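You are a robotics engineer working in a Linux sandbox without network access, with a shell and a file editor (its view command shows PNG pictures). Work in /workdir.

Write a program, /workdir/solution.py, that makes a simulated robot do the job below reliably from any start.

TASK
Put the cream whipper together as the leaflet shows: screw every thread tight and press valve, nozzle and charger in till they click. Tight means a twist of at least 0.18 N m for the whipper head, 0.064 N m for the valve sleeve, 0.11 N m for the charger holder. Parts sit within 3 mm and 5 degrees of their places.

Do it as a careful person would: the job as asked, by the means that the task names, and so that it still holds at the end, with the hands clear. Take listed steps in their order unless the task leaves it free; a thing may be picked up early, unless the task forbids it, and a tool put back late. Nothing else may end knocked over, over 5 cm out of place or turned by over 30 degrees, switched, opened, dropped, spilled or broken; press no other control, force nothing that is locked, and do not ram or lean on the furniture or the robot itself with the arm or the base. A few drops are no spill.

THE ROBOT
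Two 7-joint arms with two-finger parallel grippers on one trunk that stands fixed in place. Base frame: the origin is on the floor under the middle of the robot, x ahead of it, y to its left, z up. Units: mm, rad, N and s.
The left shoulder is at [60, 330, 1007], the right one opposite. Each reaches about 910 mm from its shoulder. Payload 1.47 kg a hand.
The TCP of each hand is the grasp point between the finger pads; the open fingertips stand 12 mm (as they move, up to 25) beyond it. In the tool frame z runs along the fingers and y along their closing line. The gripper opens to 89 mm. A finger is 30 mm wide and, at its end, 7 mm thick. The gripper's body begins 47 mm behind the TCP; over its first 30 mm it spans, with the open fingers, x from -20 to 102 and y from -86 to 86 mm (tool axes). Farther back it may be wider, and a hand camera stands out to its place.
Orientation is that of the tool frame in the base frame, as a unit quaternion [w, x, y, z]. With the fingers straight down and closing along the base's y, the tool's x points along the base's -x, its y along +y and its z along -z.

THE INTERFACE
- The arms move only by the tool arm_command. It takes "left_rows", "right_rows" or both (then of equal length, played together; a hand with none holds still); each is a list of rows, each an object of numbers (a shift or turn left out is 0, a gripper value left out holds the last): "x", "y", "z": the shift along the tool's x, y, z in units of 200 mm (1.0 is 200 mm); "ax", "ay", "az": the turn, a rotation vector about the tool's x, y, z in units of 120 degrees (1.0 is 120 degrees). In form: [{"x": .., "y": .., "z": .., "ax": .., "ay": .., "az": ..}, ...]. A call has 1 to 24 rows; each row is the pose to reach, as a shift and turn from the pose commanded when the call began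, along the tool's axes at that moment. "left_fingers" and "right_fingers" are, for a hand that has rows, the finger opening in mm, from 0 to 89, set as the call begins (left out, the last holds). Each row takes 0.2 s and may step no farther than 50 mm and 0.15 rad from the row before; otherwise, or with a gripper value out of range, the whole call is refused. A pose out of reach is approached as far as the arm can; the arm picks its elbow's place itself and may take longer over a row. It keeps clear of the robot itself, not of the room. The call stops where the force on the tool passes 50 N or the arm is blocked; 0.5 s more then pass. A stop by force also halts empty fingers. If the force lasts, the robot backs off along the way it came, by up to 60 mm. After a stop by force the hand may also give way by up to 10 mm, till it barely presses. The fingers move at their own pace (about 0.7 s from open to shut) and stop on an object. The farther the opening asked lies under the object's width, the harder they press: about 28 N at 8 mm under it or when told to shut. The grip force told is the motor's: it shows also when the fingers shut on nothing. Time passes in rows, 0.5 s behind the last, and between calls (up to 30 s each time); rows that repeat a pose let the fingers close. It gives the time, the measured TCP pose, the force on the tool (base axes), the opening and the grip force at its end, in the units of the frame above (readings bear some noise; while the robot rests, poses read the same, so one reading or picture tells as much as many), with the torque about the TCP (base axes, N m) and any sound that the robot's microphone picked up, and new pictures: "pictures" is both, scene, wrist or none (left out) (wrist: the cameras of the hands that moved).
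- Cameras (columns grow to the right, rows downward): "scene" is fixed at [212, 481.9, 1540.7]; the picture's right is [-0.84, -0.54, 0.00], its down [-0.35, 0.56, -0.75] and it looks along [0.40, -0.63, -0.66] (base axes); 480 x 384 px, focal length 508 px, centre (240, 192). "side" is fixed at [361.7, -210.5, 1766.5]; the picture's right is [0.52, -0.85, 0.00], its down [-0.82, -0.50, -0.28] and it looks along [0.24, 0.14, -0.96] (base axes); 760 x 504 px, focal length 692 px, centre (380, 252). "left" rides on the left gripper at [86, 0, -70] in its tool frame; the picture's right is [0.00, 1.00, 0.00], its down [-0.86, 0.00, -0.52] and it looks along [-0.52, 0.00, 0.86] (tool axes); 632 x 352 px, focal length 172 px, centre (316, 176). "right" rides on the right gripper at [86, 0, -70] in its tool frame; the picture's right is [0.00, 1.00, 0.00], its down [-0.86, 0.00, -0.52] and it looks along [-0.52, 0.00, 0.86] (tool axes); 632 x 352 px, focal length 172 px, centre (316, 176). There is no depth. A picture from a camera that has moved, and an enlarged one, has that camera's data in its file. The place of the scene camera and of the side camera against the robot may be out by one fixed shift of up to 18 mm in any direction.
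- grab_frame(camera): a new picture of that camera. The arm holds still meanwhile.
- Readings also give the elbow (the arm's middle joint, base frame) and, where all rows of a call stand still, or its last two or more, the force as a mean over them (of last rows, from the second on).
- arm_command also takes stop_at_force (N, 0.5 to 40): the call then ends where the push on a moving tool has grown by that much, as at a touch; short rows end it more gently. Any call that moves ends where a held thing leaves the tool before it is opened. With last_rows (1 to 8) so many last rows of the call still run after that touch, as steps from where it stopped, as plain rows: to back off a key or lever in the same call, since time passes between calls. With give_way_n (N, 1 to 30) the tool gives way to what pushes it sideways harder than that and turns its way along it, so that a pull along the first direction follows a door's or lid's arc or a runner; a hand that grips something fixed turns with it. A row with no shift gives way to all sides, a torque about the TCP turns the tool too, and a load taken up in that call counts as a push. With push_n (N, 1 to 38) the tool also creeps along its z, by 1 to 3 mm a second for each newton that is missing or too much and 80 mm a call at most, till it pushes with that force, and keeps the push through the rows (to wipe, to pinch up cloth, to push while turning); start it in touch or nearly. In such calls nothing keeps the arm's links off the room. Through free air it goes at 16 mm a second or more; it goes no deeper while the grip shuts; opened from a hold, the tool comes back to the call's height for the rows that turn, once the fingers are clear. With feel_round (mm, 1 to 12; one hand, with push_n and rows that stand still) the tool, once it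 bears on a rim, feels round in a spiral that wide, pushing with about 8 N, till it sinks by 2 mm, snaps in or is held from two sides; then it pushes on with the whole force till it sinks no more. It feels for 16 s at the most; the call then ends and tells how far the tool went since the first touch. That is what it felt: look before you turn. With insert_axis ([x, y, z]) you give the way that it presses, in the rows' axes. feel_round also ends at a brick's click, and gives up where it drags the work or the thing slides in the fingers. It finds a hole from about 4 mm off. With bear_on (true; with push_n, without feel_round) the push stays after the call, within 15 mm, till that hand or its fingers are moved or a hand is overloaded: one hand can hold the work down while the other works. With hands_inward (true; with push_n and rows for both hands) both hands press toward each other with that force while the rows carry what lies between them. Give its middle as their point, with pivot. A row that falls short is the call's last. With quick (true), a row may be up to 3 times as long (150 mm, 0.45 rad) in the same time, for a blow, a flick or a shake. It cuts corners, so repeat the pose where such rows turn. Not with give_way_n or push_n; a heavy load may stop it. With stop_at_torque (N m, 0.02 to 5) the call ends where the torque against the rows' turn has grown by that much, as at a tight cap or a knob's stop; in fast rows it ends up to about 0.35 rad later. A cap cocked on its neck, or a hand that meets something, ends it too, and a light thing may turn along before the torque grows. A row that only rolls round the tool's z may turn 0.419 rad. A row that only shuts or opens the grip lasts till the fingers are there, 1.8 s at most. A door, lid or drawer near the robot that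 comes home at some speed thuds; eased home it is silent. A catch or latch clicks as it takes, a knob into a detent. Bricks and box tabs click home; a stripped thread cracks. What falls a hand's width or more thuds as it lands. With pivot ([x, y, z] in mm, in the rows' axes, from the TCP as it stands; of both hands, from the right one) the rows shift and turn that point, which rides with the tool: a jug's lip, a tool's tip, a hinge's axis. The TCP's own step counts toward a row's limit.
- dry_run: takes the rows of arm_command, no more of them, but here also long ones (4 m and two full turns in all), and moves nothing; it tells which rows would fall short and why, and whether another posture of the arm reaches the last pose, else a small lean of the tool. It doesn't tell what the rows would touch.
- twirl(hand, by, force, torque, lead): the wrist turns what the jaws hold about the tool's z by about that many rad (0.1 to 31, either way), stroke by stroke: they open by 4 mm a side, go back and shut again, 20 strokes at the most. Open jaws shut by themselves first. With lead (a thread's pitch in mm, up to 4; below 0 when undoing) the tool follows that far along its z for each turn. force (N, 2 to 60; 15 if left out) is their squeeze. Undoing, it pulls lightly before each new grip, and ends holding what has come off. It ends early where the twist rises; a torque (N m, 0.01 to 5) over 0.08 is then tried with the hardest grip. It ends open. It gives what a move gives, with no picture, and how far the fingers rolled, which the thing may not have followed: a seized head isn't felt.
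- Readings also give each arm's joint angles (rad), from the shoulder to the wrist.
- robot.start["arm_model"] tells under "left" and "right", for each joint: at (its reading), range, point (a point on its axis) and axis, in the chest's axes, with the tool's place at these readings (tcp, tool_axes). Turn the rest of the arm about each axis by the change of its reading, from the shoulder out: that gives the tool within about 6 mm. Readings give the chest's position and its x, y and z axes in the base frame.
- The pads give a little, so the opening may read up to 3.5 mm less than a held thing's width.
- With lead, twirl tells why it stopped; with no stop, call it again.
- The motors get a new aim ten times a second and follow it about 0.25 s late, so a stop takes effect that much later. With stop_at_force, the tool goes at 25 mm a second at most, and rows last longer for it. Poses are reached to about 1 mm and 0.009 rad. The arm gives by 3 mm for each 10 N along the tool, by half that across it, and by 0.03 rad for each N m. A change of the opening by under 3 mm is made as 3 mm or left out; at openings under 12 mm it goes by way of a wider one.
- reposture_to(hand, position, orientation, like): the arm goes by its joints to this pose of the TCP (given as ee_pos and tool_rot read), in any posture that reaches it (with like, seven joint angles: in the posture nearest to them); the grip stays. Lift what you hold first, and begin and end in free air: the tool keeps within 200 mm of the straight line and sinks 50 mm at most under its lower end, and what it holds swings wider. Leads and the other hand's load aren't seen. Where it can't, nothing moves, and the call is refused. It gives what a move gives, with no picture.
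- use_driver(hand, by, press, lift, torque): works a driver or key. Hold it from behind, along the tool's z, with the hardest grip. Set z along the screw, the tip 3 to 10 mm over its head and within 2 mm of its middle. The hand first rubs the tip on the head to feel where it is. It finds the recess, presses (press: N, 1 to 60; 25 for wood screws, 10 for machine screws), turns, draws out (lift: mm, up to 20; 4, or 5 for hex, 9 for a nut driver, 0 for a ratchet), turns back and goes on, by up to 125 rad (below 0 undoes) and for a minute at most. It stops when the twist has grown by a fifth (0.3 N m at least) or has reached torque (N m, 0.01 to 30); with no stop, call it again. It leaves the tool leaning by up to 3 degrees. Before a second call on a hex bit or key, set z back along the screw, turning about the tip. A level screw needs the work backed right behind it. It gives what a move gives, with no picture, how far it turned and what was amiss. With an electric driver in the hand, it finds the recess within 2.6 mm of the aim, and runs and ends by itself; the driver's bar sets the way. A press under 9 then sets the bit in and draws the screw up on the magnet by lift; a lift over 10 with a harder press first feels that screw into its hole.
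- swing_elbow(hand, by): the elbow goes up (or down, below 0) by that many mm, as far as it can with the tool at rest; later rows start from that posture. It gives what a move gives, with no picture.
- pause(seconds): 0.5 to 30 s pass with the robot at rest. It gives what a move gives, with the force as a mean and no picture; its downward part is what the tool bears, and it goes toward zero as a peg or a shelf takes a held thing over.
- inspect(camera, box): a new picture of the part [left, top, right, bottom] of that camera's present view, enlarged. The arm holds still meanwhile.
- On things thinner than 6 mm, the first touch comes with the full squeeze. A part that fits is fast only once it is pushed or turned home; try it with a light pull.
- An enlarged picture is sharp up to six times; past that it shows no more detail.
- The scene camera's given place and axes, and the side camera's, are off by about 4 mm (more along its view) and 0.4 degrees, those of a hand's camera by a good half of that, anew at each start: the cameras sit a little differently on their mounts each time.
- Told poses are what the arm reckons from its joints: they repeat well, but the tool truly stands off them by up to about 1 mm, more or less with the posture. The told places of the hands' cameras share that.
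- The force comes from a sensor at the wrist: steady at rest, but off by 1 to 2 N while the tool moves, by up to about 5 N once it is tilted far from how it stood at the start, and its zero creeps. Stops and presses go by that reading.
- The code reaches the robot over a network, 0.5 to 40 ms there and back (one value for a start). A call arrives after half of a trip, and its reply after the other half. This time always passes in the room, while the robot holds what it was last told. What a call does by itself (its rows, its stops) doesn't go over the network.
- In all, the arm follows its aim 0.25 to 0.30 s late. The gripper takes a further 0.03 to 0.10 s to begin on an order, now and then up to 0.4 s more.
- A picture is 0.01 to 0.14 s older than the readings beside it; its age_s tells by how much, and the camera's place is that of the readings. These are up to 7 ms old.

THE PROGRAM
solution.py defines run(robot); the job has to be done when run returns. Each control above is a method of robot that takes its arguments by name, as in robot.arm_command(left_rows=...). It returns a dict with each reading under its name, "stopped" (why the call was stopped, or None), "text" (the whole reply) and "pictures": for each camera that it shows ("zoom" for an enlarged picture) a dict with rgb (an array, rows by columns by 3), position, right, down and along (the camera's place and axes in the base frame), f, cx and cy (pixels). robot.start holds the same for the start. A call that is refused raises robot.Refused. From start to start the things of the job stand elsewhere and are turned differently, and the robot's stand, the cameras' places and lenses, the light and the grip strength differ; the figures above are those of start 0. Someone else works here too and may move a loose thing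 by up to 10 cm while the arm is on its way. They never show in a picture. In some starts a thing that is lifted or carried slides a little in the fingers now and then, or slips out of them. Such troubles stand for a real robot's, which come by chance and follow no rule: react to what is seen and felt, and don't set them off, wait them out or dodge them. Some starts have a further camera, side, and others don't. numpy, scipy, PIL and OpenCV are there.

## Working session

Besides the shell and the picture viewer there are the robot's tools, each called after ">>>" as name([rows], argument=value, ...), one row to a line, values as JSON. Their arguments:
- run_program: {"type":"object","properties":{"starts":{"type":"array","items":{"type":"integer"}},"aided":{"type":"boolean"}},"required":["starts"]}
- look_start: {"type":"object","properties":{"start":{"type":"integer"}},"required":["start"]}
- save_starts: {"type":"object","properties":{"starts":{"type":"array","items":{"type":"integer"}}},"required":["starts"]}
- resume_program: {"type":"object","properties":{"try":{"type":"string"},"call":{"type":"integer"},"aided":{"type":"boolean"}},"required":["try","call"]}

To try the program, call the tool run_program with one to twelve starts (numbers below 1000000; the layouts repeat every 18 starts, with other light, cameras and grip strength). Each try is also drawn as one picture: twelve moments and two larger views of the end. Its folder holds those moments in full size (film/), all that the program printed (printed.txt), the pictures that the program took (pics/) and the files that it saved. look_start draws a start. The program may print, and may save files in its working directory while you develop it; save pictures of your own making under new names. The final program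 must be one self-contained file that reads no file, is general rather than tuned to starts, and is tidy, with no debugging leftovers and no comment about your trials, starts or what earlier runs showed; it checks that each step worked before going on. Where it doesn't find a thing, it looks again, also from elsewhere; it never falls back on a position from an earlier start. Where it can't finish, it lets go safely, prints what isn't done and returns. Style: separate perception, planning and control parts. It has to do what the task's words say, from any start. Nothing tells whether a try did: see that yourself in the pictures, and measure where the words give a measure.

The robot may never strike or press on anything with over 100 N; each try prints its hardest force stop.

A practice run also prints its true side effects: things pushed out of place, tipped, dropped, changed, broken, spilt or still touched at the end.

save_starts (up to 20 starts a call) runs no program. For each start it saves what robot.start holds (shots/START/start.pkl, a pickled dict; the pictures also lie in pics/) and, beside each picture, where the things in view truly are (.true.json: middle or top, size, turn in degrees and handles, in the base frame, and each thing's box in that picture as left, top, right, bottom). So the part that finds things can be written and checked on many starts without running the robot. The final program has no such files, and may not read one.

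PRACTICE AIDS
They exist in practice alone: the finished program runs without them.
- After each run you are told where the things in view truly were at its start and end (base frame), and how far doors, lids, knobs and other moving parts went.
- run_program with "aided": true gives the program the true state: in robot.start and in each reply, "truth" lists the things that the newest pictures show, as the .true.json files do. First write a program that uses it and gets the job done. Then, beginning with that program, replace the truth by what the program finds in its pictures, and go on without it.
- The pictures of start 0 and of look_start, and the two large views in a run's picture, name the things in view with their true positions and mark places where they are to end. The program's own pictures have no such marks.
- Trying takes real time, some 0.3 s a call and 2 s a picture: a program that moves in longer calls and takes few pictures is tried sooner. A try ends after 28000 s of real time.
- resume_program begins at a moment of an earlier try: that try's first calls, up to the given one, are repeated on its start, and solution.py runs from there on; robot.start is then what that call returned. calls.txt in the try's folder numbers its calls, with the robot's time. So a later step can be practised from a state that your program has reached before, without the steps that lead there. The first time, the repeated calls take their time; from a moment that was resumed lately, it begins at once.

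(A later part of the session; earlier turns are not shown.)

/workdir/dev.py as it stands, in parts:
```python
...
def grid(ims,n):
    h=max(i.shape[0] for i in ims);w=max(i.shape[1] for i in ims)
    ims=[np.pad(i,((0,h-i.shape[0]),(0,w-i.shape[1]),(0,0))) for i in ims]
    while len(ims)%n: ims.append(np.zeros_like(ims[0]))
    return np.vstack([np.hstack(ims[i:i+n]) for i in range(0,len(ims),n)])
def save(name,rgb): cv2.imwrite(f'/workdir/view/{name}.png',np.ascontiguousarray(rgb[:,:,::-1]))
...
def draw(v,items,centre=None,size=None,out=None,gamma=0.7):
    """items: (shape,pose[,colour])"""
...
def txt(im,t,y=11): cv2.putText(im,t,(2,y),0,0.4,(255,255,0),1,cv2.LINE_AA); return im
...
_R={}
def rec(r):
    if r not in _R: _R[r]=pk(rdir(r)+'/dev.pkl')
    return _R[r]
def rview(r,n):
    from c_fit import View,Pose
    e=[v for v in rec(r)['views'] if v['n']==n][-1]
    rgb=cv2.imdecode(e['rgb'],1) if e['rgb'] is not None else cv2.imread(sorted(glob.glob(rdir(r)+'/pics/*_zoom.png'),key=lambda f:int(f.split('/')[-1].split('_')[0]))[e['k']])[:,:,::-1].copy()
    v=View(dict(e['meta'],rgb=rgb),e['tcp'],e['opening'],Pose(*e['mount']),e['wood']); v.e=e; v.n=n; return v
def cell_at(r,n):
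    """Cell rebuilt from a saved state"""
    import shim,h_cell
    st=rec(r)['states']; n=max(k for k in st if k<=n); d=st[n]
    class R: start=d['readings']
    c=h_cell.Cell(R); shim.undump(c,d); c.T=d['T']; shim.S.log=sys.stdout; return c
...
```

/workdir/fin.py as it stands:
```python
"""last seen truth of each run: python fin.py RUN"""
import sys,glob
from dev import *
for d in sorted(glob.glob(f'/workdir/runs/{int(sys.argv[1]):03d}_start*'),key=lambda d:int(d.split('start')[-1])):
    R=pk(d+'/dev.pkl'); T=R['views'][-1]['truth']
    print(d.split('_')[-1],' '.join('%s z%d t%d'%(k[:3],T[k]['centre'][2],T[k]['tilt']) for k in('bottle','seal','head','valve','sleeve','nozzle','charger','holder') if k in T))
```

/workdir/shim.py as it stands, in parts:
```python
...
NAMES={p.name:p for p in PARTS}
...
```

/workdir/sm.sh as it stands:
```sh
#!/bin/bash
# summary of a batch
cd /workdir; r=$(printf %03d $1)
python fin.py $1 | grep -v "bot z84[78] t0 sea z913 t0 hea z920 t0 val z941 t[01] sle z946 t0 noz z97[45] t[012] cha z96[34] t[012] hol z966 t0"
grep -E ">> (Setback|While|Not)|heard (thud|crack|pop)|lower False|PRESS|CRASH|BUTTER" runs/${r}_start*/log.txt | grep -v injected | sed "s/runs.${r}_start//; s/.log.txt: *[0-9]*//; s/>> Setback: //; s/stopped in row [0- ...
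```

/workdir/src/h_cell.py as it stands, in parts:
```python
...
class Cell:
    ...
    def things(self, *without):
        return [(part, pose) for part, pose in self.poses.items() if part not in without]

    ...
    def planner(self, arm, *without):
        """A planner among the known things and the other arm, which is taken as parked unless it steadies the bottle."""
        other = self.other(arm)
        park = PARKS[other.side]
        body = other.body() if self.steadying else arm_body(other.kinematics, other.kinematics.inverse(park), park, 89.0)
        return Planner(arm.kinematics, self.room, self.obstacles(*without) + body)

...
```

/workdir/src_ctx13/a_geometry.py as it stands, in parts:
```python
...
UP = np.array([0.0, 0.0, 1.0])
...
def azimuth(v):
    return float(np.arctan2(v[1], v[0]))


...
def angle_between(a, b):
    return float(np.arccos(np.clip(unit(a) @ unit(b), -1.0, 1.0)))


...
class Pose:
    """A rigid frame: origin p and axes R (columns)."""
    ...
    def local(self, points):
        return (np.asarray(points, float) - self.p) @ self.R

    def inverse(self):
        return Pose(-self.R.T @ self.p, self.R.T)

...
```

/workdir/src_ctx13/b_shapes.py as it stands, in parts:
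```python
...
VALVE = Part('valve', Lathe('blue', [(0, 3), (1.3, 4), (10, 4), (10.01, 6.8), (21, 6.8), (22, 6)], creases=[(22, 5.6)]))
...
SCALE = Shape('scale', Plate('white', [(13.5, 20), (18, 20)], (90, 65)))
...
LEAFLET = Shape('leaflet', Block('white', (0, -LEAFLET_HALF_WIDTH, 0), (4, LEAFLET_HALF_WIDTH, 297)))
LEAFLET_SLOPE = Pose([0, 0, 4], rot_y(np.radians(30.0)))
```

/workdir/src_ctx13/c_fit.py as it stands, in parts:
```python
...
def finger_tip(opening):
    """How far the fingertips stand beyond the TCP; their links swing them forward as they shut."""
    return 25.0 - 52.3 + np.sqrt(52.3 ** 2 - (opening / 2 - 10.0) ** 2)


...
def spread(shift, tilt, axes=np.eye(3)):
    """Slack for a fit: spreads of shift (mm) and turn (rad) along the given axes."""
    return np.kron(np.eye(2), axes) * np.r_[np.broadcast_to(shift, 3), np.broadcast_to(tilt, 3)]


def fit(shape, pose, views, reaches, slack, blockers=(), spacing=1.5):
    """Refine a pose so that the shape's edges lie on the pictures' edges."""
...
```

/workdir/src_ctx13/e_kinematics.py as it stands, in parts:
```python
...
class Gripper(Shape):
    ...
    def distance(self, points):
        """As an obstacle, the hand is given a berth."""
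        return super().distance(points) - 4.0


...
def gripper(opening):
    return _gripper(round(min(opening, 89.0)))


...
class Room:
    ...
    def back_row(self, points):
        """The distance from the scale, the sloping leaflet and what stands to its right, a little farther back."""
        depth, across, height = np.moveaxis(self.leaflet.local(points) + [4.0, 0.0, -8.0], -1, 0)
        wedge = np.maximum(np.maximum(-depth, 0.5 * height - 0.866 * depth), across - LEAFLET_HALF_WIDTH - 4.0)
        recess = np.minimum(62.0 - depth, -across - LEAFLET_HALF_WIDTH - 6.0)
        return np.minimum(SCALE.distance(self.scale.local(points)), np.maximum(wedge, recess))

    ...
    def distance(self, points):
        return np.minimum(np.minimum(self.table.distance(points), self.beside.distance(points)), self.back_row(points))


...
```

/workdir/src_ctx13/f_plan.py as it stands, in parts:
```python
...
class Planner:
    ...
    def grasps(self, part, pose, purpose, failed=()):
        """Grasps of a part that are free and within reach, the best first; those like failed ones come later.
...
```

```bash
cd /workdir; cp solution_v3.py solution.py; ./sm.sh 64 | cut -c1-700; grep -n "valve" runs/064_start151/log.txt | cut -c1-150 | head -40
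```

```text
start151 bot z847 t0 sea z913 t0 hea z920 t0 val z787 t90 sle z791 t90 noz z788 t99 cha z789 t90 hol z794 t90

141: #224 PRESS STALE nozzle 79 #371 the valve is not where it was.
142: #311 PRESS swivel 0.63 #355 PRESS STALE charger 45
143: #384 PRESS STALE nozzle 48 #529 slip r.
144: #218 PRESS STALE valve 88 #264 lower False off [-2.1 -0.4 14.6] #379 slip r. #419 the sleeve has moved. #544 PRESS square
145: #322 PRESS STALE nozzle 91
146: #348 PRESS STALE nozzle 73 #349 the hand fell short of its goal.
147: #313 PRESS swivel -0.80 #361 PRESS STALE nozzle 97
148: #164 the head cannot be fitted as it is held. #180 the head cannot be fitted as it is held. #200 the head cannot be fitted as it is held. #288 PRESS STALE nozzle 180
149: #72 slip r. #131 the valve has moved. #346 PRESS STALE nozzle 53 #376 heard thud #377 slip r. #540 slip r.
150: #405 PRESS STALE nozzle 114 #430 lower False off [ 0.1 -0. 9.3]
151: #118 the fingers met something on their way to the nozzle. #363 the fingers did not close on the valve. #385 the fingers did not close on the valve. #393 the valve cannot be grasped. #468 not found: valve. #507 the valve cannot be grasped. #512 the valve cannot be grasped. #517 the valve cannot be grasped. #591 not found: valve. #630 the valve cannot be grasped. #634 the valve cannot be grasped. #639 the valve cannot be grasped. #714 not found: valve. #753 the valve cannot be grasped. #758 the valve cannot be grasped. #763 the valve cannot be grasped. #838 not found: valve. #877 the valve cannot be grasped. #881 the valve cannot be grasped. #886 the valve cannot be grasped. #961 not fou
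152: #172 the fingers did not close on the valve. #294 slip r. #389 PRESS STALE nozzle 148
10:   12 #27   survey valve at [734.2 183.8 787.2] tilt89 az-146 ERR[-3.8 -0.2  0.2] t90
17:   48 #40   see valve at [736.8 184.  786.8] tilt90 az-146 ERR[-1.2  0.  -0.2] t90 s1.03 [38, 40]
108:  562 #342   see valve at [736.6 184.1 786.8] tilt90 az-146 ERR[-1.4  0.1 -0.2] t90 s1.02 [339, 342]
110:  589 #354   see valve at [738.2 184.2 786.8] tilt90 az-146 ERR[ 0.2  0.2 -0.2] t90 s1.02 [352, 354]
111:  589 #354 PICK left valve cost4.2 open19 lean8
112:  600 #358   confirm valve at [738.3 184.4 786.8] tilt90 az-146 ERR[ 0.3  0.4 -0.2] t90
113:  609 #363 >> Setback: the fingers did not close on the valve.
115:  623 #371   see valve at [740.3 179.3 786.8] tilt90 az-146 ERR[-0.7 -0.7 -0.2] t90 s1.03 [369, 371]
117:  642 #378   see valve at [741.3 179.7 786.8] tilt90 az-147 ERR[ 0.3 -0.3 -0.2] t90 s0.93 [376, 378]
118:  642 #378 PICK left valve cost5.7 open19 lean23
119:  652 #381   confirm valve at [741.4 179.7 786.8] tilt90 az-147 ERR[ 0.4 -0.3 -0.2] t90
120:  658 #385 >> Setback: the fingers did not close on the valve.
122:  675 #393   see valve at [741.4 178.2 786.8] tilt90 az-146 ERR[-1.6  0.2 -0.2] t90 s1.05 [391, 393]
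124:  675 #393 >> Setback: the valve cannot be grasped.
127:  688 #399   see valve NONE [396, 399]
129:  693 #404   see valve NONE [401, 404]
131:  728 #468 >> Setback: not found: valve.
134:  736 #473   see valve NONE [470, 473]
136:  743 #478   see valve NONE [475, 478]
145:  754 #503   survey valve at [738.3 177.8 787.8] tilt89 az-146 ERR[-4.7 -0.2  0.8] t90
148:  762 #507   see valve at [741.5 178.5 786.8] tilt90 az-146 ERR[-1.5  0.5 -0.2] t90 s1.03 [505, 507]
150:  762 #507 >> Setback: the valve cannot be grasped.
152:  774 #512   see valve at [741.4 178.  786.8] tilt90 az-148 ERR[-1.6  0.  -0.2] t90 s1.05 [509, 512]
154:  774 #512 >> Setback: the valve cannot be grasped.
156:  787 #517   see valve at [741.6 178.4 786.8] tilt90 az-146 ERR[-1.4  0.4 -0.2] t90 s1.01 [515, 517]
158:  787 #517 >> Setback: the valve cannot be grasped.
161:  799 #522   see valve NONE [519, 522]
163:  804 #527   see valve NONE [524, 527]
165:  837 #591 >> Setback: not found: valve.
168:  845 #596   see valve NONE [593, 596]
170:  852 #601   see valve NONE [598, 601]
179:  860 #626   survey valve at [738.4 177.9 787.1] tilt100 az-148 ERR[-4.6 -0.1  0.1] t90
182:  868 #630   see valve at [741.5 178.3 786.8] tilt90 az-146 ERR[-1.5  0.3 -0.2] t90 s1.02 [628, 630]
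184:  868 #630 >> Setback: the valve cannot be grasped.
186:  877 #634   see valve at [741.6 178.3 786.8] tilt90 az-146 ERR[-1.4  0.3 -0.2] t90 s1.00 [632, 634]
188:  877 #634 >> Setback: the valve cannot be grasped.
190:  888 #639   see valve at [741.2 177.4 786.8] tilt90 az-148 ERR[-1.8 -0.6 -0.2] t90 s1.03 [637, 639]
192:  888 #639 >> Setback: the valve cannot be grasped.
195:  901 #645   see valve NONE [642, 645]
197:  908 #650   see valve NONE [647, 650]
```

```bash
cd /workdir; sed -n 1,22p runs/064_start151/log.txt | cut -c1-170; sed -n 104,125p runs/064_start151/log.txt | cut -c1-170;  grep -E "^(35[5-9]|36[0-5]|379|38[0-6]) " runs/064_start151/trace.txt | cut -c1-190; cat > t0.py <<'EOF'
from dev import *
from j_job import *
r='064_start151'
c=cell_at(r,354)
ims=[]
for n in (352,358,381,393):
    v=rview(r,n); P={k:Pose(*q) for k,q in v.e['poses'].items()}
    c=cell_at(r,n)
    ims.append(txt(draw(v,[(VALVE,P['valve']),(SCALE,c.room.scale,(255,0,0))]),str(n)))
print(ims[0].shape)
save('a',grid([cv2.resize(i,(632,352)) for i in ims],2))
EOF
python t0.py
```

```text
    0 #0 -
    0 #0 SURVEY
   12 #27   survey bottle at [621.3 -49.7 847.5] tilt0 az-0 ERR[-3.7 -0.7  0.5] t0
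   12 #27   survey head at [506.3 -67.5 802.7] tilt5 az161 ERR[-2.7 -1.5  2.7] t0 dyaw-1
   12 #27   survey seal at [617.5  65.2 793.7] tilt42 az-2 ERR[-3.5 -0.8  0.7] t37
   12 #27   survey holder at [697.  274.3 794.3] tilt90 az74 ERR[-5.  -1.7  1.3] t90
   12 #27   survey charger at [542.2 266.8 797.2] tilt89 az-15 ERR[-3.8 -1.2 -1.8] t90
   12 #27   survey sleeve at [456.6 223.  790.1] tilt95 az99 ERR[-4.4 -1.  -0.9] t90
   12 #27   survey nozzle at [486.4 186.7 788.4] tilt96 az-81 ERR[-4.6 -2.3  0.4] t99
   12 #27   survey valve at [734.2 183.8 787.2] tilt89 az-146 ERR[-3.8 -0.2  0.2] t90
   12 #27   room 445.0 377.0 [834.3 268.2 780. ] [737.6 -56.1 780. ] [591.7 173.9 780. ]
   12 #27 -
   34 #32   see head at [508.1 -66.8 800. ] tilt0 az162 ERR[-0.9 -0.8  0. ] t0 dyaw0 s1.01 [29, 32]
   34 #32 -
   42 #36   see seal at [620.4  65.9 794.1] tilt39 az2 ERR[-0.6 -0.1  1.1] t37 s1.02 [34, 36]
   42 #36 -
   48 #40   see valve at [736.8 184.  786.8] tilt90 az-146 ERR[-1.2  0.  -0.2] t90 s1.03 [38, 40]
   48 #40 -
   56 #45   see nozzle at [489.7 187.6 788.6] tilt99 az-81 ERR[-1.3 -1.4  0.6] t99 s0.99 [43, 45]
   56 #45 -
   59 #49   see sleeve at [460.2 223.  791. ] tilt90 az98 ERR[-0.8 -1.  -0. ] t90 s1.12 [47, 49]
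   59 #49 -
  553 #337   see head at [ 583.1 -334.9  919.2] tilt3 az-98 ERR[-1.9  1.1 -0.8] t0 dyaw-1 s0.94 [335, 337]
  553 #337   whipper s0.32 bottle at [ 574.6 -334.4  847.5] tilt0 az-0 ERR[-1.4  0.6 -0.5] t0
  553 #337 >> The head is fitted.
  553 #337 -
  562 #342   see valve at [736.6 184.1 786.8] tilt90 az-146 ERR[-1.4  0.1 -0.2] t90 s1.02 [339, 342]
  579 #350 -
  589 #354   see valve at [738.2 184.2 786.8] tilt90 az-146 ERR[ 0.2  0.2 -0.2] t90 s1.02 [352, 354]
  589 #354 PICK left valve cost4.2 open19 lean8
  600 #358   confirm valve at [738.3 184.4 786.8] tilt90 az-146 ERR[ 0.3  0.4 -0.2] t90
  609 #363 >> Setback: the fingers did not close on the valve.
  611 #364 -
  623 #371   see valve at [740.3 179.3 786.8] tilt90 az-146 ERR[-0.7 -0.7 -0.2] t90 s1.03 [369, 371]
  623 #371 -
  642 #378   see valve at [741.3 179.7 786.8] tilt90 az-147 ERR[ 0.3 -0.3 -0.2] t90 s0.93 [376, 378]
  642 #378 PICK left valve cost5.7 open19 lean23
  652 #381   confirm valve at [741.4 179.7 786.8] tilt90 az-147 ERR[ 0.4 -0.3 -0.2] t90
  658 #385 >> Setback: the fingers did not close on the valve.
  660 #386 -
  675 #393   see valve at [741.4 178.2 786.8] tilt90 az-146 ERR[-1.6  0.2 -0.2] t90 s1.05 [391, 393]
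  675 #393 -
  675 #393 >> Setback: the valve cannot be grasped.
  675 #393 -
355 594.4 l arm_c grip<spread<pick p[664.3  98.8 868.8] b-12 l17 dq0.03 F[-0.3  0.1 -0.2] Tz0.010 w17.9/0.0   
356 598.8 l arm_c take_route<travel<pick p[719.5 182.7 857.6] b214 l7 dq0.47 F[-0.6 -0.3  0.1] Tz0.010 w17.9/0.0   
357 600.1 l repos reposture<straighten<travel p[719.4 183.  858.1] b214 l7 dq0.04 F[-0.2  0.1  0.3] Tz0.010 w17.9/0.1   
359 601.0 l arm_c go<pick<relay p[719.9 181.8 850.4] b214 l7 dq0.04 F[-0.2 -0.5  0.4] Tz0.020 w17.9/0.0   
360 604.2 l arm_c touch<pick<relay p[722.6 178.6 812.7] b214 l7 dq0.04 F[-0.5  0.2  0. ] Tz0.020 w17.9/0.2   
361 606.0 l arm_c grip<pick<relay p[723.6 177.4 817. ] b213 l8 dq0.05 F[-0.5 -0.4  4.6] Tz0.010 w4.2/0.1   
362 607.3 l pause has_hold<pick<relay p[723.6 177.4 817. ] b213 l8 dq0.04 F[-0.5 -0.2  4.6] Tz0.010 w4.2/0.1   
363 608.7 l arm_c grip<pick<relay p[723.4 177.6 817.1] b213 l8 dq0.05 F[-0.4  0.3  0.1] Tz0.010 w18.6/0.1   
364 610.7 l arm_c go<get_clear<recover p[718.9 183.6 862.8] b213 l8 dq0.05 F[-0.3 -0.1  0.1] Tz0.000 w18.6/0.0   
365 615.6 l arm_c take_route<park<travel p[ 331.1  329.  1121.8] b0 l11 dq0.02 F[-0.2 -0.1 -0.1] Tz0.000 w18.6/0.1   
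379 650.5 l arm_c take_route<travel<pick p[712.5 193.7 852.8] b213 l23 dq0.35 F[-0.1 -0.1 -0.2] Tz0.020 w18.6/0.0   
380 651.6 l repos reposture<straighten<travel p[713.1 194.  853. ] b213 l23 dq0.04 F[-0.3  0.  -0.1] Tz0.020 w18.6/0.1   
382 652.5 l arm_c go<pick<relay p[714.4 190.6 845.9] b213 l23 dq0.04 F[-0.3  0.  -0.1] Tz0.020 w18.6/0.1   
383 655.7 l arm_c touch<pick<relay p[721.5 179.5 811.4] b213 l23 dq0.06 F[-0.3  0.   0. ] Tz0.030 w18.6/0.1   
384 656.9 l arm_c grip<pick<relay p[722.5 179.4 814.8] b213 l23 dq0.06 F[-1.2  0.4  4.4] Tz0.010 w0.0/20.2   
385 658.4 l arm_c grip<pick<relay p[722.3 179.6 814.9] b213 l23 dq0.06 F[-0.4 -0.1 -0.1] Tz0.030 w18.6/0.1   
386 660.4 l arm_c go<get_clear<recover p[716.9 187.2 859.8] b213 l22 dq0.05 F[-0.3  0.  -0.3] Tz0.020 w18.6/0.0   
(352, 632, 3)
```

View /workdir/view/a.png

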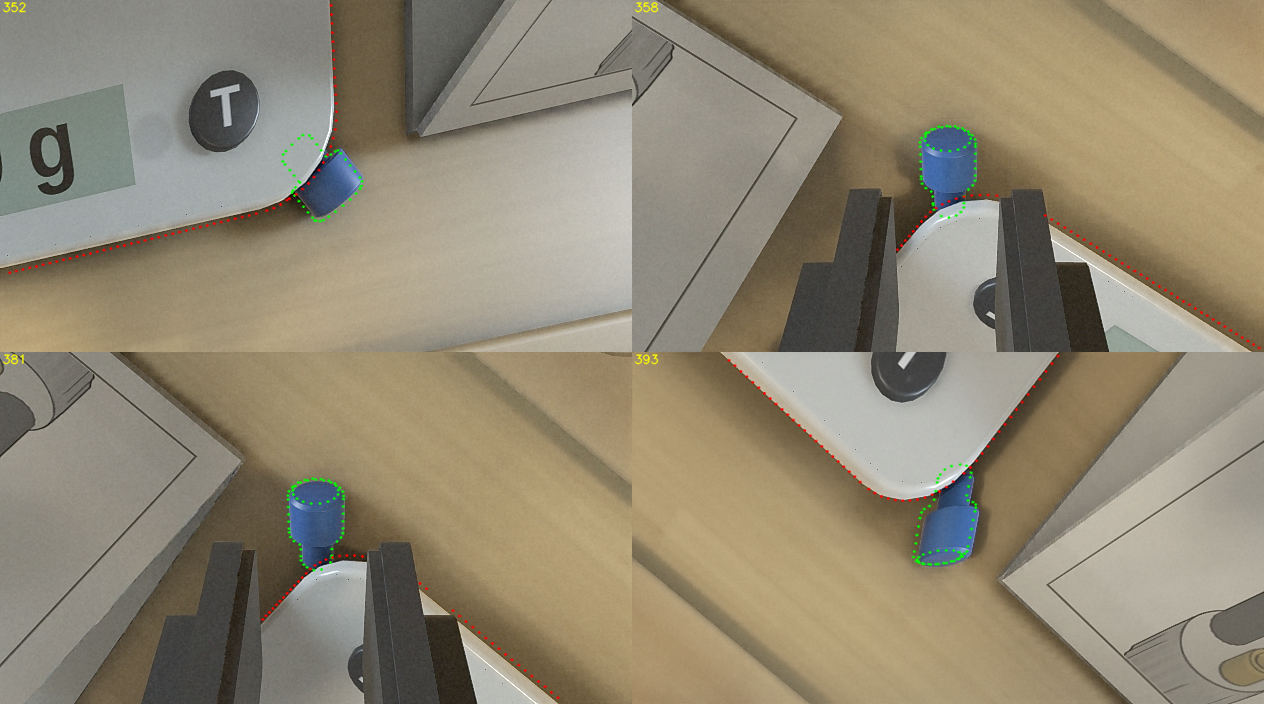

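```bash
cd /workdir; for d in $(ls -d runs/*_start* | awk -F'start' '$2%18==7{print $0}' | tail -12); do echo "== $d"; [ -f $d/log.txt ] && grep -E "PICK [a-z]* valve|Setback.*valve" -A2 $d/log.txt | grep -E "PICK|Setback|holds|confirm" | head -5 | cut -c1-130;  [ -f $d/log.txt ] || grep -c Setback $d/printed.txt; done; grep -n "def finger_tip" -A8 src/*.py; grep -n "def gripper" -B3 -A28 src/b_shapes.py src/e_kinematics.py | cut -d- -f3- | cut -c1-140; sed -n 222,235p src/b_shapes.py
```

```text
== runs/006_start7
0
== runs/036_start7
== runs/041_start25
  529 #328 >> Setback: the valve cannot be grasped.
  556 #381 >> Setback: not found: valve.
  590 #417 PICK left valve cost3.5 open19 lean8
  600 #421   confirm valve at [738.2 183.6 786.8] tilt90 az-147 ERR[ 0.2 -0.4 -0.2] t90
  606 #425   holds w13.7 f22.5
== runs/043_start43
  201 #139 PICK left valve cost2.5 open19 lean0
  208 #142   confirm valve at [737.5 183.2 786.8] tilt90 az-147 ERR[-0.5 -0.8 -0.2] t90
  214 #146   holds w13.3 f19.5
== runs/045_start61
  121 #90 PICK left valve cost2.1 open19 lean0
  126 #93   confirm valve at [736.9 183.5 786.8] tilt90 az-148 ERR[-1.1 -0.5 -0.2] t90
  132 #97   holds w13.6 f24.1
  565 #355 PICK right valve cost0.1 open27 lean0
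  569 #358   confirm valve at [630.   -0.  786.8] tilt90 az-0 ERR[ 0.  -0.  -0.2] t90
== runs/052_start79
  119 #90 PICK left valve cost3.2 open19 lean0
  127 #93   confirm valve at [738.6 185.  786.8] tilt90 az-147 ERR[ 0.6  1.  -0.2] t90
  133 #97   holds w13.3 f21.7
  564 #356 PICK right valve cost0.7 open22 lean0
  569 #359   confirm valve at [629.3  -1.5 786.7] tilt90 az-0 ERR[-0.7  0.5 -0.3] t90
== runs/055_start97
  121 #90 PICK left valve cost3.5 open19 lean8
  130 #94   confirm valve at [738.8 184.9 786.8] tilt90 az-146 ERR[ 0.8  0.9 -0.2] t90
  136 #98   holds w13.6 f25.8
  565 #352 PICK right valve cost0.0 open27 lean0
  569 #355   confirm valve at [627.7   2.  786.8] tilt90 az0 ERR[-1.3 -0.  -0.2] t90
== runs/057_start205
3
== runs/059_start115
  122 #90 PICK left valve cost2.8 open19 lean0
  129 #93   confirm valve at [739.2 183.3 786.8] tilt90 az-145 ERR[ 1.2 -0.7 -0.2] t90
  135 #97   holds w13.6 f25.5
  666 #412 PICK right valve cost0.0 open27 lean0
  670 #415   confirm valve at [648.5  -2.2 786.8] tilt90 az1 ERR[-0.5 -0.2 -0.2] t90
== runs/060_start133
  122 #90 PICK left valve cost3.5 open19 lean8
  131 #94   confirm valve at [738.9 184.5 786.8] tilt90 az-147 ERR[ 0.9  0.5 -0.2] t90
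  137 #98   holds w13.3 f25.9
  760 #438 PICK right valve cost0.0 open27 lean0
  764 #441   confirm valve at [643.4  -0.9 786.7] tilt90 az3 ERR[-0.6 -0.9 -0.3] t90
== runs/064_start151
  589 #354 PICK left valve cost4.2 open19 lean8
  600 #358   confirm valve at [738.3 184.4 786.8] tilt90 az-146 ERR[ 0.3  0.4 -0.2] t90
  609 #363 >> Setback: the fingers did not close on the valve.
  642 #378 PICK left valve cost5.7 open19 lean23
  652 #381   confirm valve at [741.4 179.7 786.8] tilt90 az-147 ERR[ 0.4 -0.3 -0.2] t90
src/c_fit.py:11:def finger_tip(opening):
src/c_fit.py-12-    """How far the fingertips stand beyond the TCP; their links swing them forward as they shut."""
src/c_fit.py-13-    return 25.0 - 52.3 + np.sqrt(52.3 ** 2 - (opening / 2 - 10.0) ** 2)
src/c_fit.py-14-
src/c_fit.py-15-
src/c_fit.py-16-def ramp(value, low, high):
src/c_fit.py-17-    return np.clip((value - low) / (high - low), 0.0, 1.0)
src/c_fit.py-18-
src/c_fit.py-19-
    return Gripper(opening)


src/e_kinematics.py:103:def gripper(opening):
    return _gripper(round(min(opening, 89.0)))


LINK_RADIUS = 52.0
ARM_BERTH = 102.0


def arm_body(kinematics, joints, tool, opening, berth=ARM_BERTH):
    """An arm as an obstacle, with the berth that the robot wants round its links."""
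    line = kinematics.links(joints)[:3]
    rods = [rod('white', a - 40.0 * unit(b - a), b + 40.0 * unit(b - a), berth) for a, b in zip(line, line[1:])]
    return [(gripper(opening), tool), (Shape('arm', *rods), Pose([0, 0, 0]))]


class Room:
    """The table, the scale and the leaflet along its back and whatever stands to its left, as one obstacle."""

    hub, span = np.zeros(3), np.inf

    def __init__(self, front, left, scale, leaflet):
        self.front, self.left, self.scale, self.leaflet = front, left, scale, leaflet
        self.table = Shape('table', Block('wood', (front, -1000, TABLE - 60), (1200, left, TABLE)))
        self.beside = Block('white', (front + 70, left + 85, 0), (2000, 2000, 2500))

    def back_row(self, points):
        """The distance from the scale, the sloping leaflet and what stands to its right, a little farther back."""
        depth, across, height = np.moveaxis(self.leaflet.local(points) + [4.0, 0.0, -8.0], -1, 0)
        wedge = np.maximum(np.maximum(-depth, 0.5 * height - 0.866 * depth), across - LEAFLET_HALF_WIDTH - 4.0)
         NOZZLE: Seat(Pose([-16, 0, 176]), 8.0), CHARGER: Seat(Pose([15, 0, 152]), 8.0),
         HOLDER: Seat(Pose([15, 0, 148]), 69.0)}

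BOARD = Shape('board', Block('wood', (-85, -105, 0), (85, 105, 10)),
              Lathe('wood', [(10, 10), (19.5, 10)], (55, 75, 0), creases=[(19.5, 4.6)]),
              Lathe('wood', [(10, 10), (19.5, 10)], (-55, 75, 0), creases=[(19.5, 4.6)]),
              Lathe('wood', [(10, 4.5), (16, 4.5)], (0, 75, 0)),
              Lathe('wood', [(10, 9.5), (28, 9.5)], (55, 15, 0), creases=[(28, 9.5)]))
SCALE = Shape('scale', Plate('white', [(13.5, 20), (18, 20)], (90, 65)))
LEAFLET_HALF_WIDTH = 210.0
LEAFLET = Shape('leaflet', Block('white', (0, -LEAFLET_HALF_WIDTH, 0), (4, LEAFLET_HALF_WIDTH, 297)))
LEAFLET_SLOPE = Pose([0, 0, 4], rot_y(np.radians(30.0)))
```

```bash
cd /workdir; sed -n 78,160p src/e_kinematics.py; cat > t0.py <<'EOF'
from dev import *
from j_job import *
for r,n in(('064_start151',354),('060_start133',90),('059_start115',90),('055_start97',90),('052_start79',90),('045_start61',90)):
    c=cell_at(r,n); v=[e for e in rec(r)['views'] if e['n']<=n][-1]
    pose=c.poses[VALVE]
    print(r,'valve',pose(VALVE.middle),'scale',c.room.scale.p,np.degrees(azimuth(c.room.scale.R[:,0])).round(1),'leaflet',c.room.leaflet.p,np.degrees(azimuth(c.room.leaflet.R[:,0])).round(1))
    pl=c.planner(c.left,VALVE)
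    for purpose in('move','free'):
        for g in itertools.islice(pl.grasps(VALVE,pose,purpose),3):
            h=g.tool.local(pose(16*UP)); hand=gripper(g.opening); pts=g.tool(hand.skin)
            print('  ',purpose,'cost%.1f open%.0f off%.1f depth%.1f lean%.0f'%(g.cost,g.opening,h[0],finger_tip(g.width)-h[2],np.degrees(angle_between(g.tool.z,-UP))),'gap scale %.1f'%(SCALE.distance(c.room.scale.local(pts))-hand.margins).min(),'row %.1f'%(c.room.back_row(pts)-hand.margins).min())
EOF
python t0.py
```

```text
        knuckle = [np.interp(opening, (0, 20, 40, 89), ends) for ends in ((44, 54, 62, 79), (-45, -51, -56, -78))]
        pieces = [(Block('black', (-22, -54, -90), (22, 54, -47)), 14.0, 3.0),
                  (Block('black', (-38, -53, -160), (38, 53, -90)), 20.0, 4.0),
                  (Block('black', (-58, -15, -125), (-30, 15, -80)), 15.0, 3.0),
                  (Block('black', (60, -22, -104), (110, 22, -67)), 12.0, 2.0),
                  (rod('white', (0, 0, -160), (0, 0, -270), 46.0), 25.0, 6.0)]
        for side in (1, -1):
            pieces += [(Block('black', (-15, side * half, tip - 40), (15, side * (half + 7.5), tip)), 5.0, 0.0),
                       (Block('black', (-8, side * (half + 7), tip - 45), (8, side * (half + 13), tip - 9)), 7.0, 0.0),
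                       (rod('black', (0, side * (half + 9), tip - 44), (0, side * knuckle[0], knuckle[1]), 9.0), 9.0, 1.0)]
        super().__init__('gripper', *(solid for solid, _, _ in pieces))
        skins = [solid.surface(spacing) for solid, spacing, _ in pieces]
        self.skin = np.vstack(skins)
        self.margins = np.concatenate([np.full(len(skin), piece[2]) for skin, piece in zip(skins, pieces)])

    def distance(self, points):
        """As an obstacle, the hand is given a berth."""
        return super().distance(points) - 4.0


@functools.lru_cache(maxsize=None)
def _gripper(opening):
    return Gripper(opening)


def gripper(opening):
    return _gripper(round(min(opening, 89.0)))


LINK_RADIUS = 52.0
ARM_BERTH = 102.0


def arm_body(kinematics, joints, tool, opening, berth=ARM_BERTH):
    """An arm as an obstacle, with the berth that the robot wants round its links."""
    line = kinematics.links(joints)[:3]
    rods = [rod('white', a - 40.0 * unit(b - a), b + 40.0 * unit(b - a), berth) for a, b in zip(line, line[1:])]
    return [(gripper(opening), tool), (Shape('arm', *rods), Pose([0, 0, 0]))]


class Room:
    """The table, the scale and the leaflet along its back and whatever stands to its left, as one obstacle."""

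    hub, span = np.zeros(3), np.inf

    def __init__(self, front, left, scale, leaflet):
        self.front, self.left, self.scale, self.leaflet = front, left, scale, leaflet
        self.table = Shape('table', Block('wood', (front, -1000, TABLE - 60), (1200, left, TABLE)))
        self.beside = Block('white', (front + 70, left + 85, 0), (2000, 2000, 2500))

    def back_row(self, points):
        """The distance from the scale, the sloping leaflet and what stands to its right, a little farther back."""
        depth, across, height = np.moveaxis(self.leaflet.local(points) + [4.0, 0.0, -8.0], -1, 0)
        wedge = np.maximum(np.maximum(-depth, 0.5 * height - 0.866 * depth), across - LEAFLET_HALF_WIDTH - 4.0)
        recess = np.minimum(62.0 - depth, -across - LEAFLET_HALF_WIDTH - 6.0)
        return np.minimum(SCALE.distance(self.scale.local(points)), np.maximum(wedge, recess))

    def inset(self, points):
        """How far points lie inside the table's free top, seen from above."""
        low = points[..., :3] * [1, 1, 0] + (TABLE + 14.0) * UP
        return np.min([low[..., 0] - self.front, self.left - low[..., 1], self.back_row(low)], axis=0)

    def may_hold(self, points):
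        return self.inset(points) > -12.0

    def admitted(self, part, sightings):
        """The sightings that don't lie deep in the back row, as those of the leaflet's drawings do."""
        return [seen for seen in sightings if self.back_row(seen.pose(part.skin)).min() > -12.0]

    def distance(self, points):
        return np.minimum(np.minimum(self.table.distance(points), self.beside.distance(points)), self.back_row(points))


def clearance(points, margins, obstacles):
    """The least room between points (last axes) and obstacles, a list of (shape, pose); 30 mm at the most."""
    flat, margins = points.reshape(-1, 3), np.broadcast_to(margins, points.shape[:-1]).ravel()
    room, squares, reach = np.full(len(flat), 30.0), np.einsum('ij,ij->i', flat, flat), margins.max() + 30.0
    for shape, pose in obstacles:
        hub = pose(shape.hub)
        near = np.flatnonzero(squares - flat @ (2 * hub) < (shape.span + reach) ** 2 - hub @ hub)
        if len(near):
            room[near] = np.minimum(room[near], shape.distance(pose.local(flat[near])) - margins[near])
    return room.reshape(points.shape[:-1]).min(axis=-1)
064_start151 valve [736.6 184.1 786.8] scale [838.2 270.4 780. ] 0.4 leaflet [737.6 -56.1 780. ] 0.3
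   free cost3.6 open22 off12.0 depth-1.5 lean8 gap scale 3.7 row 1.7
   free cost4.2 open19 off-11.5 depth-1.5 lean8 gap scale 3.1 row 2.0
   free cost4.3 open22 off-11.5 depth-1.5 lean15 gap scale 3.3 row 3.3
060_start133 valve [737.6 184.5 786.8] scale [839.6 269.7 780. ] -0.1 leaflet [739.8 -55.5 780. ] -0.2
   move cost3.5 open19 off-11.5 depth3.2 lean8 gap scale 2.6 row 2.3
   move cost3.6 open19 off12.0 depth3.2 lean8 gap scale 3.1 row 2.7
   move cost4.0 open19 off-13.0 depth3.2 lean8 gap scale 4.1 row 2.6
   free cost3.1 open22 off-11.5 depth1.0 lean8 gap scale 2.7 row 2.4
   free cost3.1 open19 off12.0 depth1.0 lean0 gap scale 3.1 row 1.3
   free cost3.4 open19 off-11.5 depth-1.5 lean0 gap scale 2.6 row 2.2
059_start115 valve [737.9 184.  786.8] scale [839.7 269.5 780. ] -0.2 leaflet [741.3 -57.7 780. ] -0.2
   move cost3.5 open19 off-11.5 depth3.2 lean8 gap scale 3.1 row 2.7
   move cost3.6 open19 off12.0 depth3.2 lean8 gap scale 3.6 row 3.0
   move cost4.0 open19 off-13.0 depth3.2 lean8 gap scale 4.6 row 3.7
   free cost2.7 open22 off-11.5 depth-1.5 lean0 gap scale 3.1 row 2.0
   free cost2.8 open22 off12.0 depth-1.5 lean0 gap scale 3.6 row 2.4
   free cost2.8 open22 off-13.0 depth1.0 lean0 gap scale 4.6 row 1.8
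055_start97 valve [738.  185.7 786.8] scale [839.9 270.3 780. ] -0.0 leaflet [739.9 -53.1 780. ] -0.1
   move cost3.5 open19 off-11.5 depth3.2 lean8 gap scale 2.2 row 2.1
   move cost3.6 open19 off12.0 depth3.2 lean8 gap scale 2.7 row 1.8
   move cost4.0 open19 off-13.0 depth3.2 lean8 gap scale 3.7 row 1.3
   free cost3.1 open19 off12.0 depth1.0 lean0 gap scale 2.7 row 1.0
   free cost3.4 open19 off-11.5 depth-1.5 lean0 gap scale 2.2 row 1.3
   free cost3.5 open19 off-11.5 depth3.2 lean8 gap scale 2.2 row 2.1
052_start79 valve [737.6 185.8 786.8] scale [839.1 270.4 780. ] 0.2 leaflet [740.9 -54.6 780. ] 0.0
   move cost3.2 open19 off-13.0 depth3.2 lean0 gap scale 3.4 row 1.3
   move cost3.5 open19 off-11.5 depth3.2 lean8 gap scale 2.0 row 2.0
   move cost3.6 open19 off12.0 depth3.2 lean8 gap scale 2.5 row 2.5
   free cost3.0 open19 off-11.5 depth1.0 lean0 gap scale 1.9 row 1.4
   free cost3.1 open22 off-11.5 depth1.0 lean8 gap scale 2.1 row 2.1
   free cost3.1 open19 off12.0 depth1.0 lean0 gap scale 2.4 row 1.7
045_start61 valve [737.8 184.5 786.8] scale [840.2 269.9 780. ] -0.0 leaflet [741.5 -56.  780. ] -0.1
   move cost3.2 open19 off-13.0 depth3.2 lean0 gap scale 4.8 row 1.2
   move cost3.5 open19 off-11.5 depth3.2 lean8 gap scale 3.3 row 2.9
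   move cost3.6 open19 off12.0 depth3.2 lean8 gap scale 3.8 row 3.2
   free cost3.0 open19 off-11.5 depth1.0 lean0 gap scale 3.3 row 1.3
   free cost3.1 open22 off-11.5 depth1.0 lean8 gap scale 3.4 row 2.9
   free cost3.1 open19 off12.0 depth1.0 lean0 gap scale 3.8 row 1.6
```

```bash
cd /workdir; grep -n "def spread" -A10 src/c_fit.py; grep -n "^def fit" -A22 src/c_fit.py; cat > t0.py <<'EOF'
from dev import *
from j_job import *
import shim
res={}
for d in sorted(glob.glob('runs/05[569]_*')+glob.glob('runs/06[0134]_*')):
    r=d[5:]
    if not glob.glob(d+'/dev.pkl'): continue
    k=0
    for kind,name,ns,q in rec(r)['fits']:
        if not q or k>=2: continue
        part=shim.NAMES[name]; pose=Pose(*q); c=cell_at(r,ns[0])
        if c.room is None: continue
        sheet=c.room.leaflet*LEAFLET_SLOPE
        dist=LEAFLET.distance(sheet.local(pose(part.middle)))
        if dist>part.span+40: continue
        views=[rview(r,n) for n in ns]; k+=1
        f=fit(LEAFLET,sheet,views,(4.0,2.0,1.5),spread((4.0,4.0,0.05),1e-4),c.things()+[(SCALE,c.room.scale)],3.0)
        n=(f*LEAFLET_SLOPE.inverse()).p
        res.setdefault(int(r.split('start')[1])%18,[]).append('%s %s d%.0f (%.1f %.1f)->(%.1f %.1f)'%(r[:3],name[:3],dist,*c.room.leaflet.p[:2],*n[:2]))
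    import dev; dev._R.clear()
for k in sorted(res): print(k,' | '.join(res[k]))
EOF
timeout 560 python t0.py
```

```text
162:def spread(shift, tilt, axes=np.eye(3)):
163-    """Slack for a fit: spreads of shift (mm) and turn (rad) along the given axes."""
164-    return np.kron(np.eye(2), axes) * np.r_[np.broadcast_to(shift, 3), np.broadcast_to(tilt, 3)]
165-
166-
167-def fit(shape, pose, views, reaches, slack, blockers=(), spacing=1.5):
168-    """Refine a pose so that the shape's edges lie on the pictures' edges."""
169-    drift, middle = np.zeros(6), getattr(shape, 'middle', np.zeros(3))
170-    for reach in reaches:
171-        pairs = [(visible(shape.outline(pose, view.camera.p, spacing), view, blockers), view) for view in views]
172-        pairs = [(outline, view) for outline, view in pairs if len(outline.points) > 3]
167:def fit(shape, pose, views, reaches, slack, blockers=(), spacing=1.5):
168-    """Refine a pose so that the shape's edges lie on the pictures' edges."""
169-    drift, middle = np.zeros(6), getattr(shape, 'middle', np.zeros(3))
170-    for reach in reaches:
171-        pairs = [(visible(shape.outline(pose, view.camera.p, spacing), view, blockers), view) for view in views]
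172-        pairs = [(outline, view) for outline, view in pairs if len(outline.points) > 3]
173-        if not pairs:
174-            break
175-        motion = settle(*zip(*pairs), pose(middle), reach, slack, drift)
176-        pose, drift = pose.turned(turn(motion[3:]), pose(middle)).shifted(motion[:3]), drift + motion
177-    return pose
178-
179-
180-def support(shape, pose, views, blockers=(), spacing=1.5):
181-    """From 0 to 1: how well the pictures bear out the shape's edges and colours at a pose."""
182-    marks, count = [], 0
183-    for view in views:
184-        whole = shape.outline(pose, view.camera.p, spacing)
185-        outline = visible(whole, view, blockers)
186-        if len(outline.points) > 3:
187-            count += len(whole.points)
188-            edge = np.tanh(edge_strengths(view, outline, np.linspace(-0.6, 0.6, 5)).max(axis=1) / 0.8)
189-            inner, outer = (likeness(view.tone_at(outline.points + side * outline.outward)) for side in (-2.2, 2.2))
0 055 hea d87 (750.5 -147.5)->(751.0 -147.5) | 055 bot d111 (750.5 -147.5)->(750.2 -148.3) | 056 bot d112 (751.4 -148.4)->(750.6 -149.1) | 056 val d25 (751.4 -148.4)->(750.4 -149.7) | 060 hea d86 (748.8 -150.3)->(750.2 -150.3) | 060 bot d109 (748.8 -150.3)->(749.9 -150.2) | 064 bot d112 (752.1 -148.1)->(751.4 -148.4)
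1 055 hol d62 (792.6 -137.7)->(793.0 -137.6) | 055 bot d109 (792.6 -137.7)->(792.7 -138.1) | 056 hol d67 (793.6 -152.2)->(793.1 -152.3) | 056 bot d111 (793.6 -152.2)->(792.0 -151.3) | 060 hol d69 (796.1 -139.0)->(792.3 -139.0) | 060 bot d110 (796.1 -139.0)->(796.1 -138.8) | 064 hol d72 (795.8 -152.4)->(795.8 -152.4) | 064 bot d108 (795.8 -152.4)->(797.2 -152.5)
2 055 sle d37 (708.2 -215.0)->(710.3 -215.0) | 055 bot d116 (708.2 -215.0)->(708.8 -215.4) | 060 sle d37 (707.7 -217.2)->(709.0 -214.0) | 060 bot d116 (707.7 -217.2)->(709.1 -217.3) | 064 sle d35 (706.0 -216.7)->(708.8 -215.7) | 064 bot d114 (706.0 -216.7)->(709.0 -216.7)
3 055 bot d113 (804.4 -217.7)->(807.7 -218.9) | 060 bot d116 (808.6 -214.4)->(809.5 -214.4) | 064 bot d117 (809.1 -215.5)->(809.7 -215.4)
4 055 val d51 (754.4 -250.4)->(754.6 -250.4) | 055 val d51 (754.4 -250.4)->(755.2 -250.4) | 060 val d52 (755.4 -252.5)->(756.1 -252.5) | 060 val d52 (755.4 -252.5)->(755.9 -252.5) | 064 val d52 (755.5 -250.9)->(756.0 -250.9) | 064 val d52 (755.5 -250.9)->(755.1 -250.9)
5 055 cha d36 (708.9 -166.2)->(708.1 -166.2) | 055 hea d88 (708.9 -166.2)->(709.0 -166.2) | 059 cha d37 (711.4 -167.4)->(708.3 -167.4) | 059 cha d37 (711.4 -167.4)->(709.3 -167.4) | 060 cha d36 (708.9 -165.1)->(708.1 -165.1) | 060 hea d88 (708.9 -165.1)->(708.6 -165.1) | 064 cha d36 (709.6 -168.7)->(708.1 -168.7) | 064 cha d36 (709.6 -168.7)->(708.6 -168.7)
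6 059 val d57 (793.2 -99.2)->(794.1 -102.1) | 059 val d56 (793.2 -99.2)->(793.2 -99.2) | 064 val d58 (792.2 -103.2)->(793.5 -103.3) | 064 cha d74 (792.2 -103.2)->(794.5 -103.3)
7 055 val d29 (739.9 -53.1)->(740.4 -54.0) | 055 val d28 (739.9 -53.1)->(741.3 -54.8) | 059 val d32 (741.3 -57.7)->(739.9 -55.2) | 059 val d31 (741.3 -57.7)->(741.2 -56.2) | 060 val d30 (739.8 -55.5)->(740.1 -54.8) | 060 val d30 (739.8 -55.5)->(741.4 -55.0) | 064 val d30 (737.6 -56.1)->(740.8 -56.0) | 064 val d30 (737.6 -56.1)->(740.7 -55.9)
8 056 sle d62 (802.8 -218.9)->(805.1 -218.9) | 056 hea d65 (802.8 -218.9)->(804.2 -218.9) | 059 sle d63 (803.3 -217.8)->(804.9 -217.8) | 059 hea d66 (803.3 -217.8)->(803.8 -217.8) | 060 sle d63 (803.6 -216.0)->(804.7 -216.0) | 060 hea d66 (803.6 -216.0)->(803.5 -216.0) | 064 sle d64 (805.0 -215.9)->(804.0 -215.9) | 064 hea d66 (805.0 -215.9)->(805.2 -215.9)
9 056 cha d74 (807.3 -265.9)->(808.0 -265.9) | 056 cha d74 (807.3 -265.9)->(808.0 -265.9) | 059 cha d77 (811.9 -267.2)->(810.3 -267.2) | 059 cha d77 (811.9 -267.2)->(809.5 -267.2) | 060 cha d73 (807.0 -262.5)->(808.2 -262.5) | 060 cha d73 (807.0 -262.5)->(808.0 -262.5)
10 056 hol d53 (756.8 -64.7)->(759.5 -64.7) | 056 hea d20 (756.8 -64.7)->(759.7 -66.9) | 059 hol d56 (758.2 -64.9)->(757.9 -64.9) | 059 noz d64 (758.2 -64.9)->(756.8 -64.2) | 060 hol d54 (756.6 -66.0)->(758.9 -66.0) | 060 hol d53 (756.6 -66.0)->(758.2 -66.0)
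11 056 hea d87 (757.0 -67.7)->(757.6 -67.7) | 056 hea d87 (757.0 -67.7)->(757.5 -67.7) | 059 hea d86 (757.1 -64.3)->(757.8 -64.3) | 059 hea d87 (757.1 -64.3)->(758.1 -64.3)
13 056 cha d31 (787.5 -190.1)->(789.9 -192.1) | 056 bot d116 (787.5 -190.1)->(788.9 -192.1) | 059 cha d35 (793.3 -109.3)->(792.8 -109.3) | 059 bot d118 (793.3 -109.3)->(793.6 -109.1) | 061 cha d36 (794.2 -113.5)->(793.0 -113.5) | 061 bot d118 (794.2 -113.5)->(794.6 -113.6)
14 055 sea d59 (800.2 -105.7)->(799.7 -105.7) | 055 sea d59 (800.2 -105.7)->(799.4 -105.7) | 056 sea d59 (800.1 -109.6)->(799.8 -109.6) | 056 sea d59 (800.1 -109.6)->(800.0 -109.6) | 059 sea d60 (800.9 -108.6)->(799.7 -108.6) | 059 sea d60 (800.9 -108.6)->(800.3 -108.6) | 061 sea d58 (799.7 -107.2)->(799.6 -107.2) | 061 sea d58 (799.7 -107.2)->(799.3 -107.2)
15 055 sle d38 (757.7 -163.8)->(758.4 -163.4) | 055 bot d118 (757.7 -163.8)->(757.6 -165.0) | 056 sle d37 (757.8 -162.5)->(758.8 -161.6) | 056 bot d118 (757.8 -162.5)->(758.7 -162.5) | 059 sle d38 (757.3 -167.1)->(758.0 -164.8) | 059 bot d118 (757.3 -167.1)->(757.9 -166.5) | 063 sle d39 (758.2 -167.0)->(758.3 -164.1) | 063 bot d119 (758.2 -167.0)->(758.9 -167.0) | 064 sle d37 (756.6 -166.9)->(757.8 -164.6) | 064 bot d117 (756.6 -166.9)->(757.7 -167.4)
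16 055 bot d100 (784.3 -113.9)->(786.8 -111.2) | 056 bot d102 (786.3 -126.5)->(786.7 -127.4) | 056 val d54 (786.3 -126.5)->(786.0 -127.2) | 059 bot d103 (787.4 -119.7)->(787.0 -120.5) | 059 bot d103 (787.4 -119.7)->(786.0 -117.3) | 064 bot d105 (788.1 -127.0)->(785.3 -125.7)
17 055 sle d43 (759.0 -115.2)->(759.5 -115.2) | 055 sle d42 (759.0 -115.2)->(759.2 -114.1) | 056 sle d45 (761.4 -118.3)->(758.9 -118.3) | 056 sle d45 (761.4 -118.3)->(759.5 -118.3) | 060 sle d43 (758.4 -118.0)->(758.5 -118.0) | 060 sle d42 (758.4 -118.0)->(757.4 -115.0) | 063 sle d45 (758.9 -114.3)->(757.6 -114.3) | 063 sle d45 (758.9 -114.3)->(755.8 -113.3) | 064 sle d43 (758.1 -116.2)->(759.0 -116.2) | 064 sle d41 (758.1 -116.2)->(760.3 -114.3)
```

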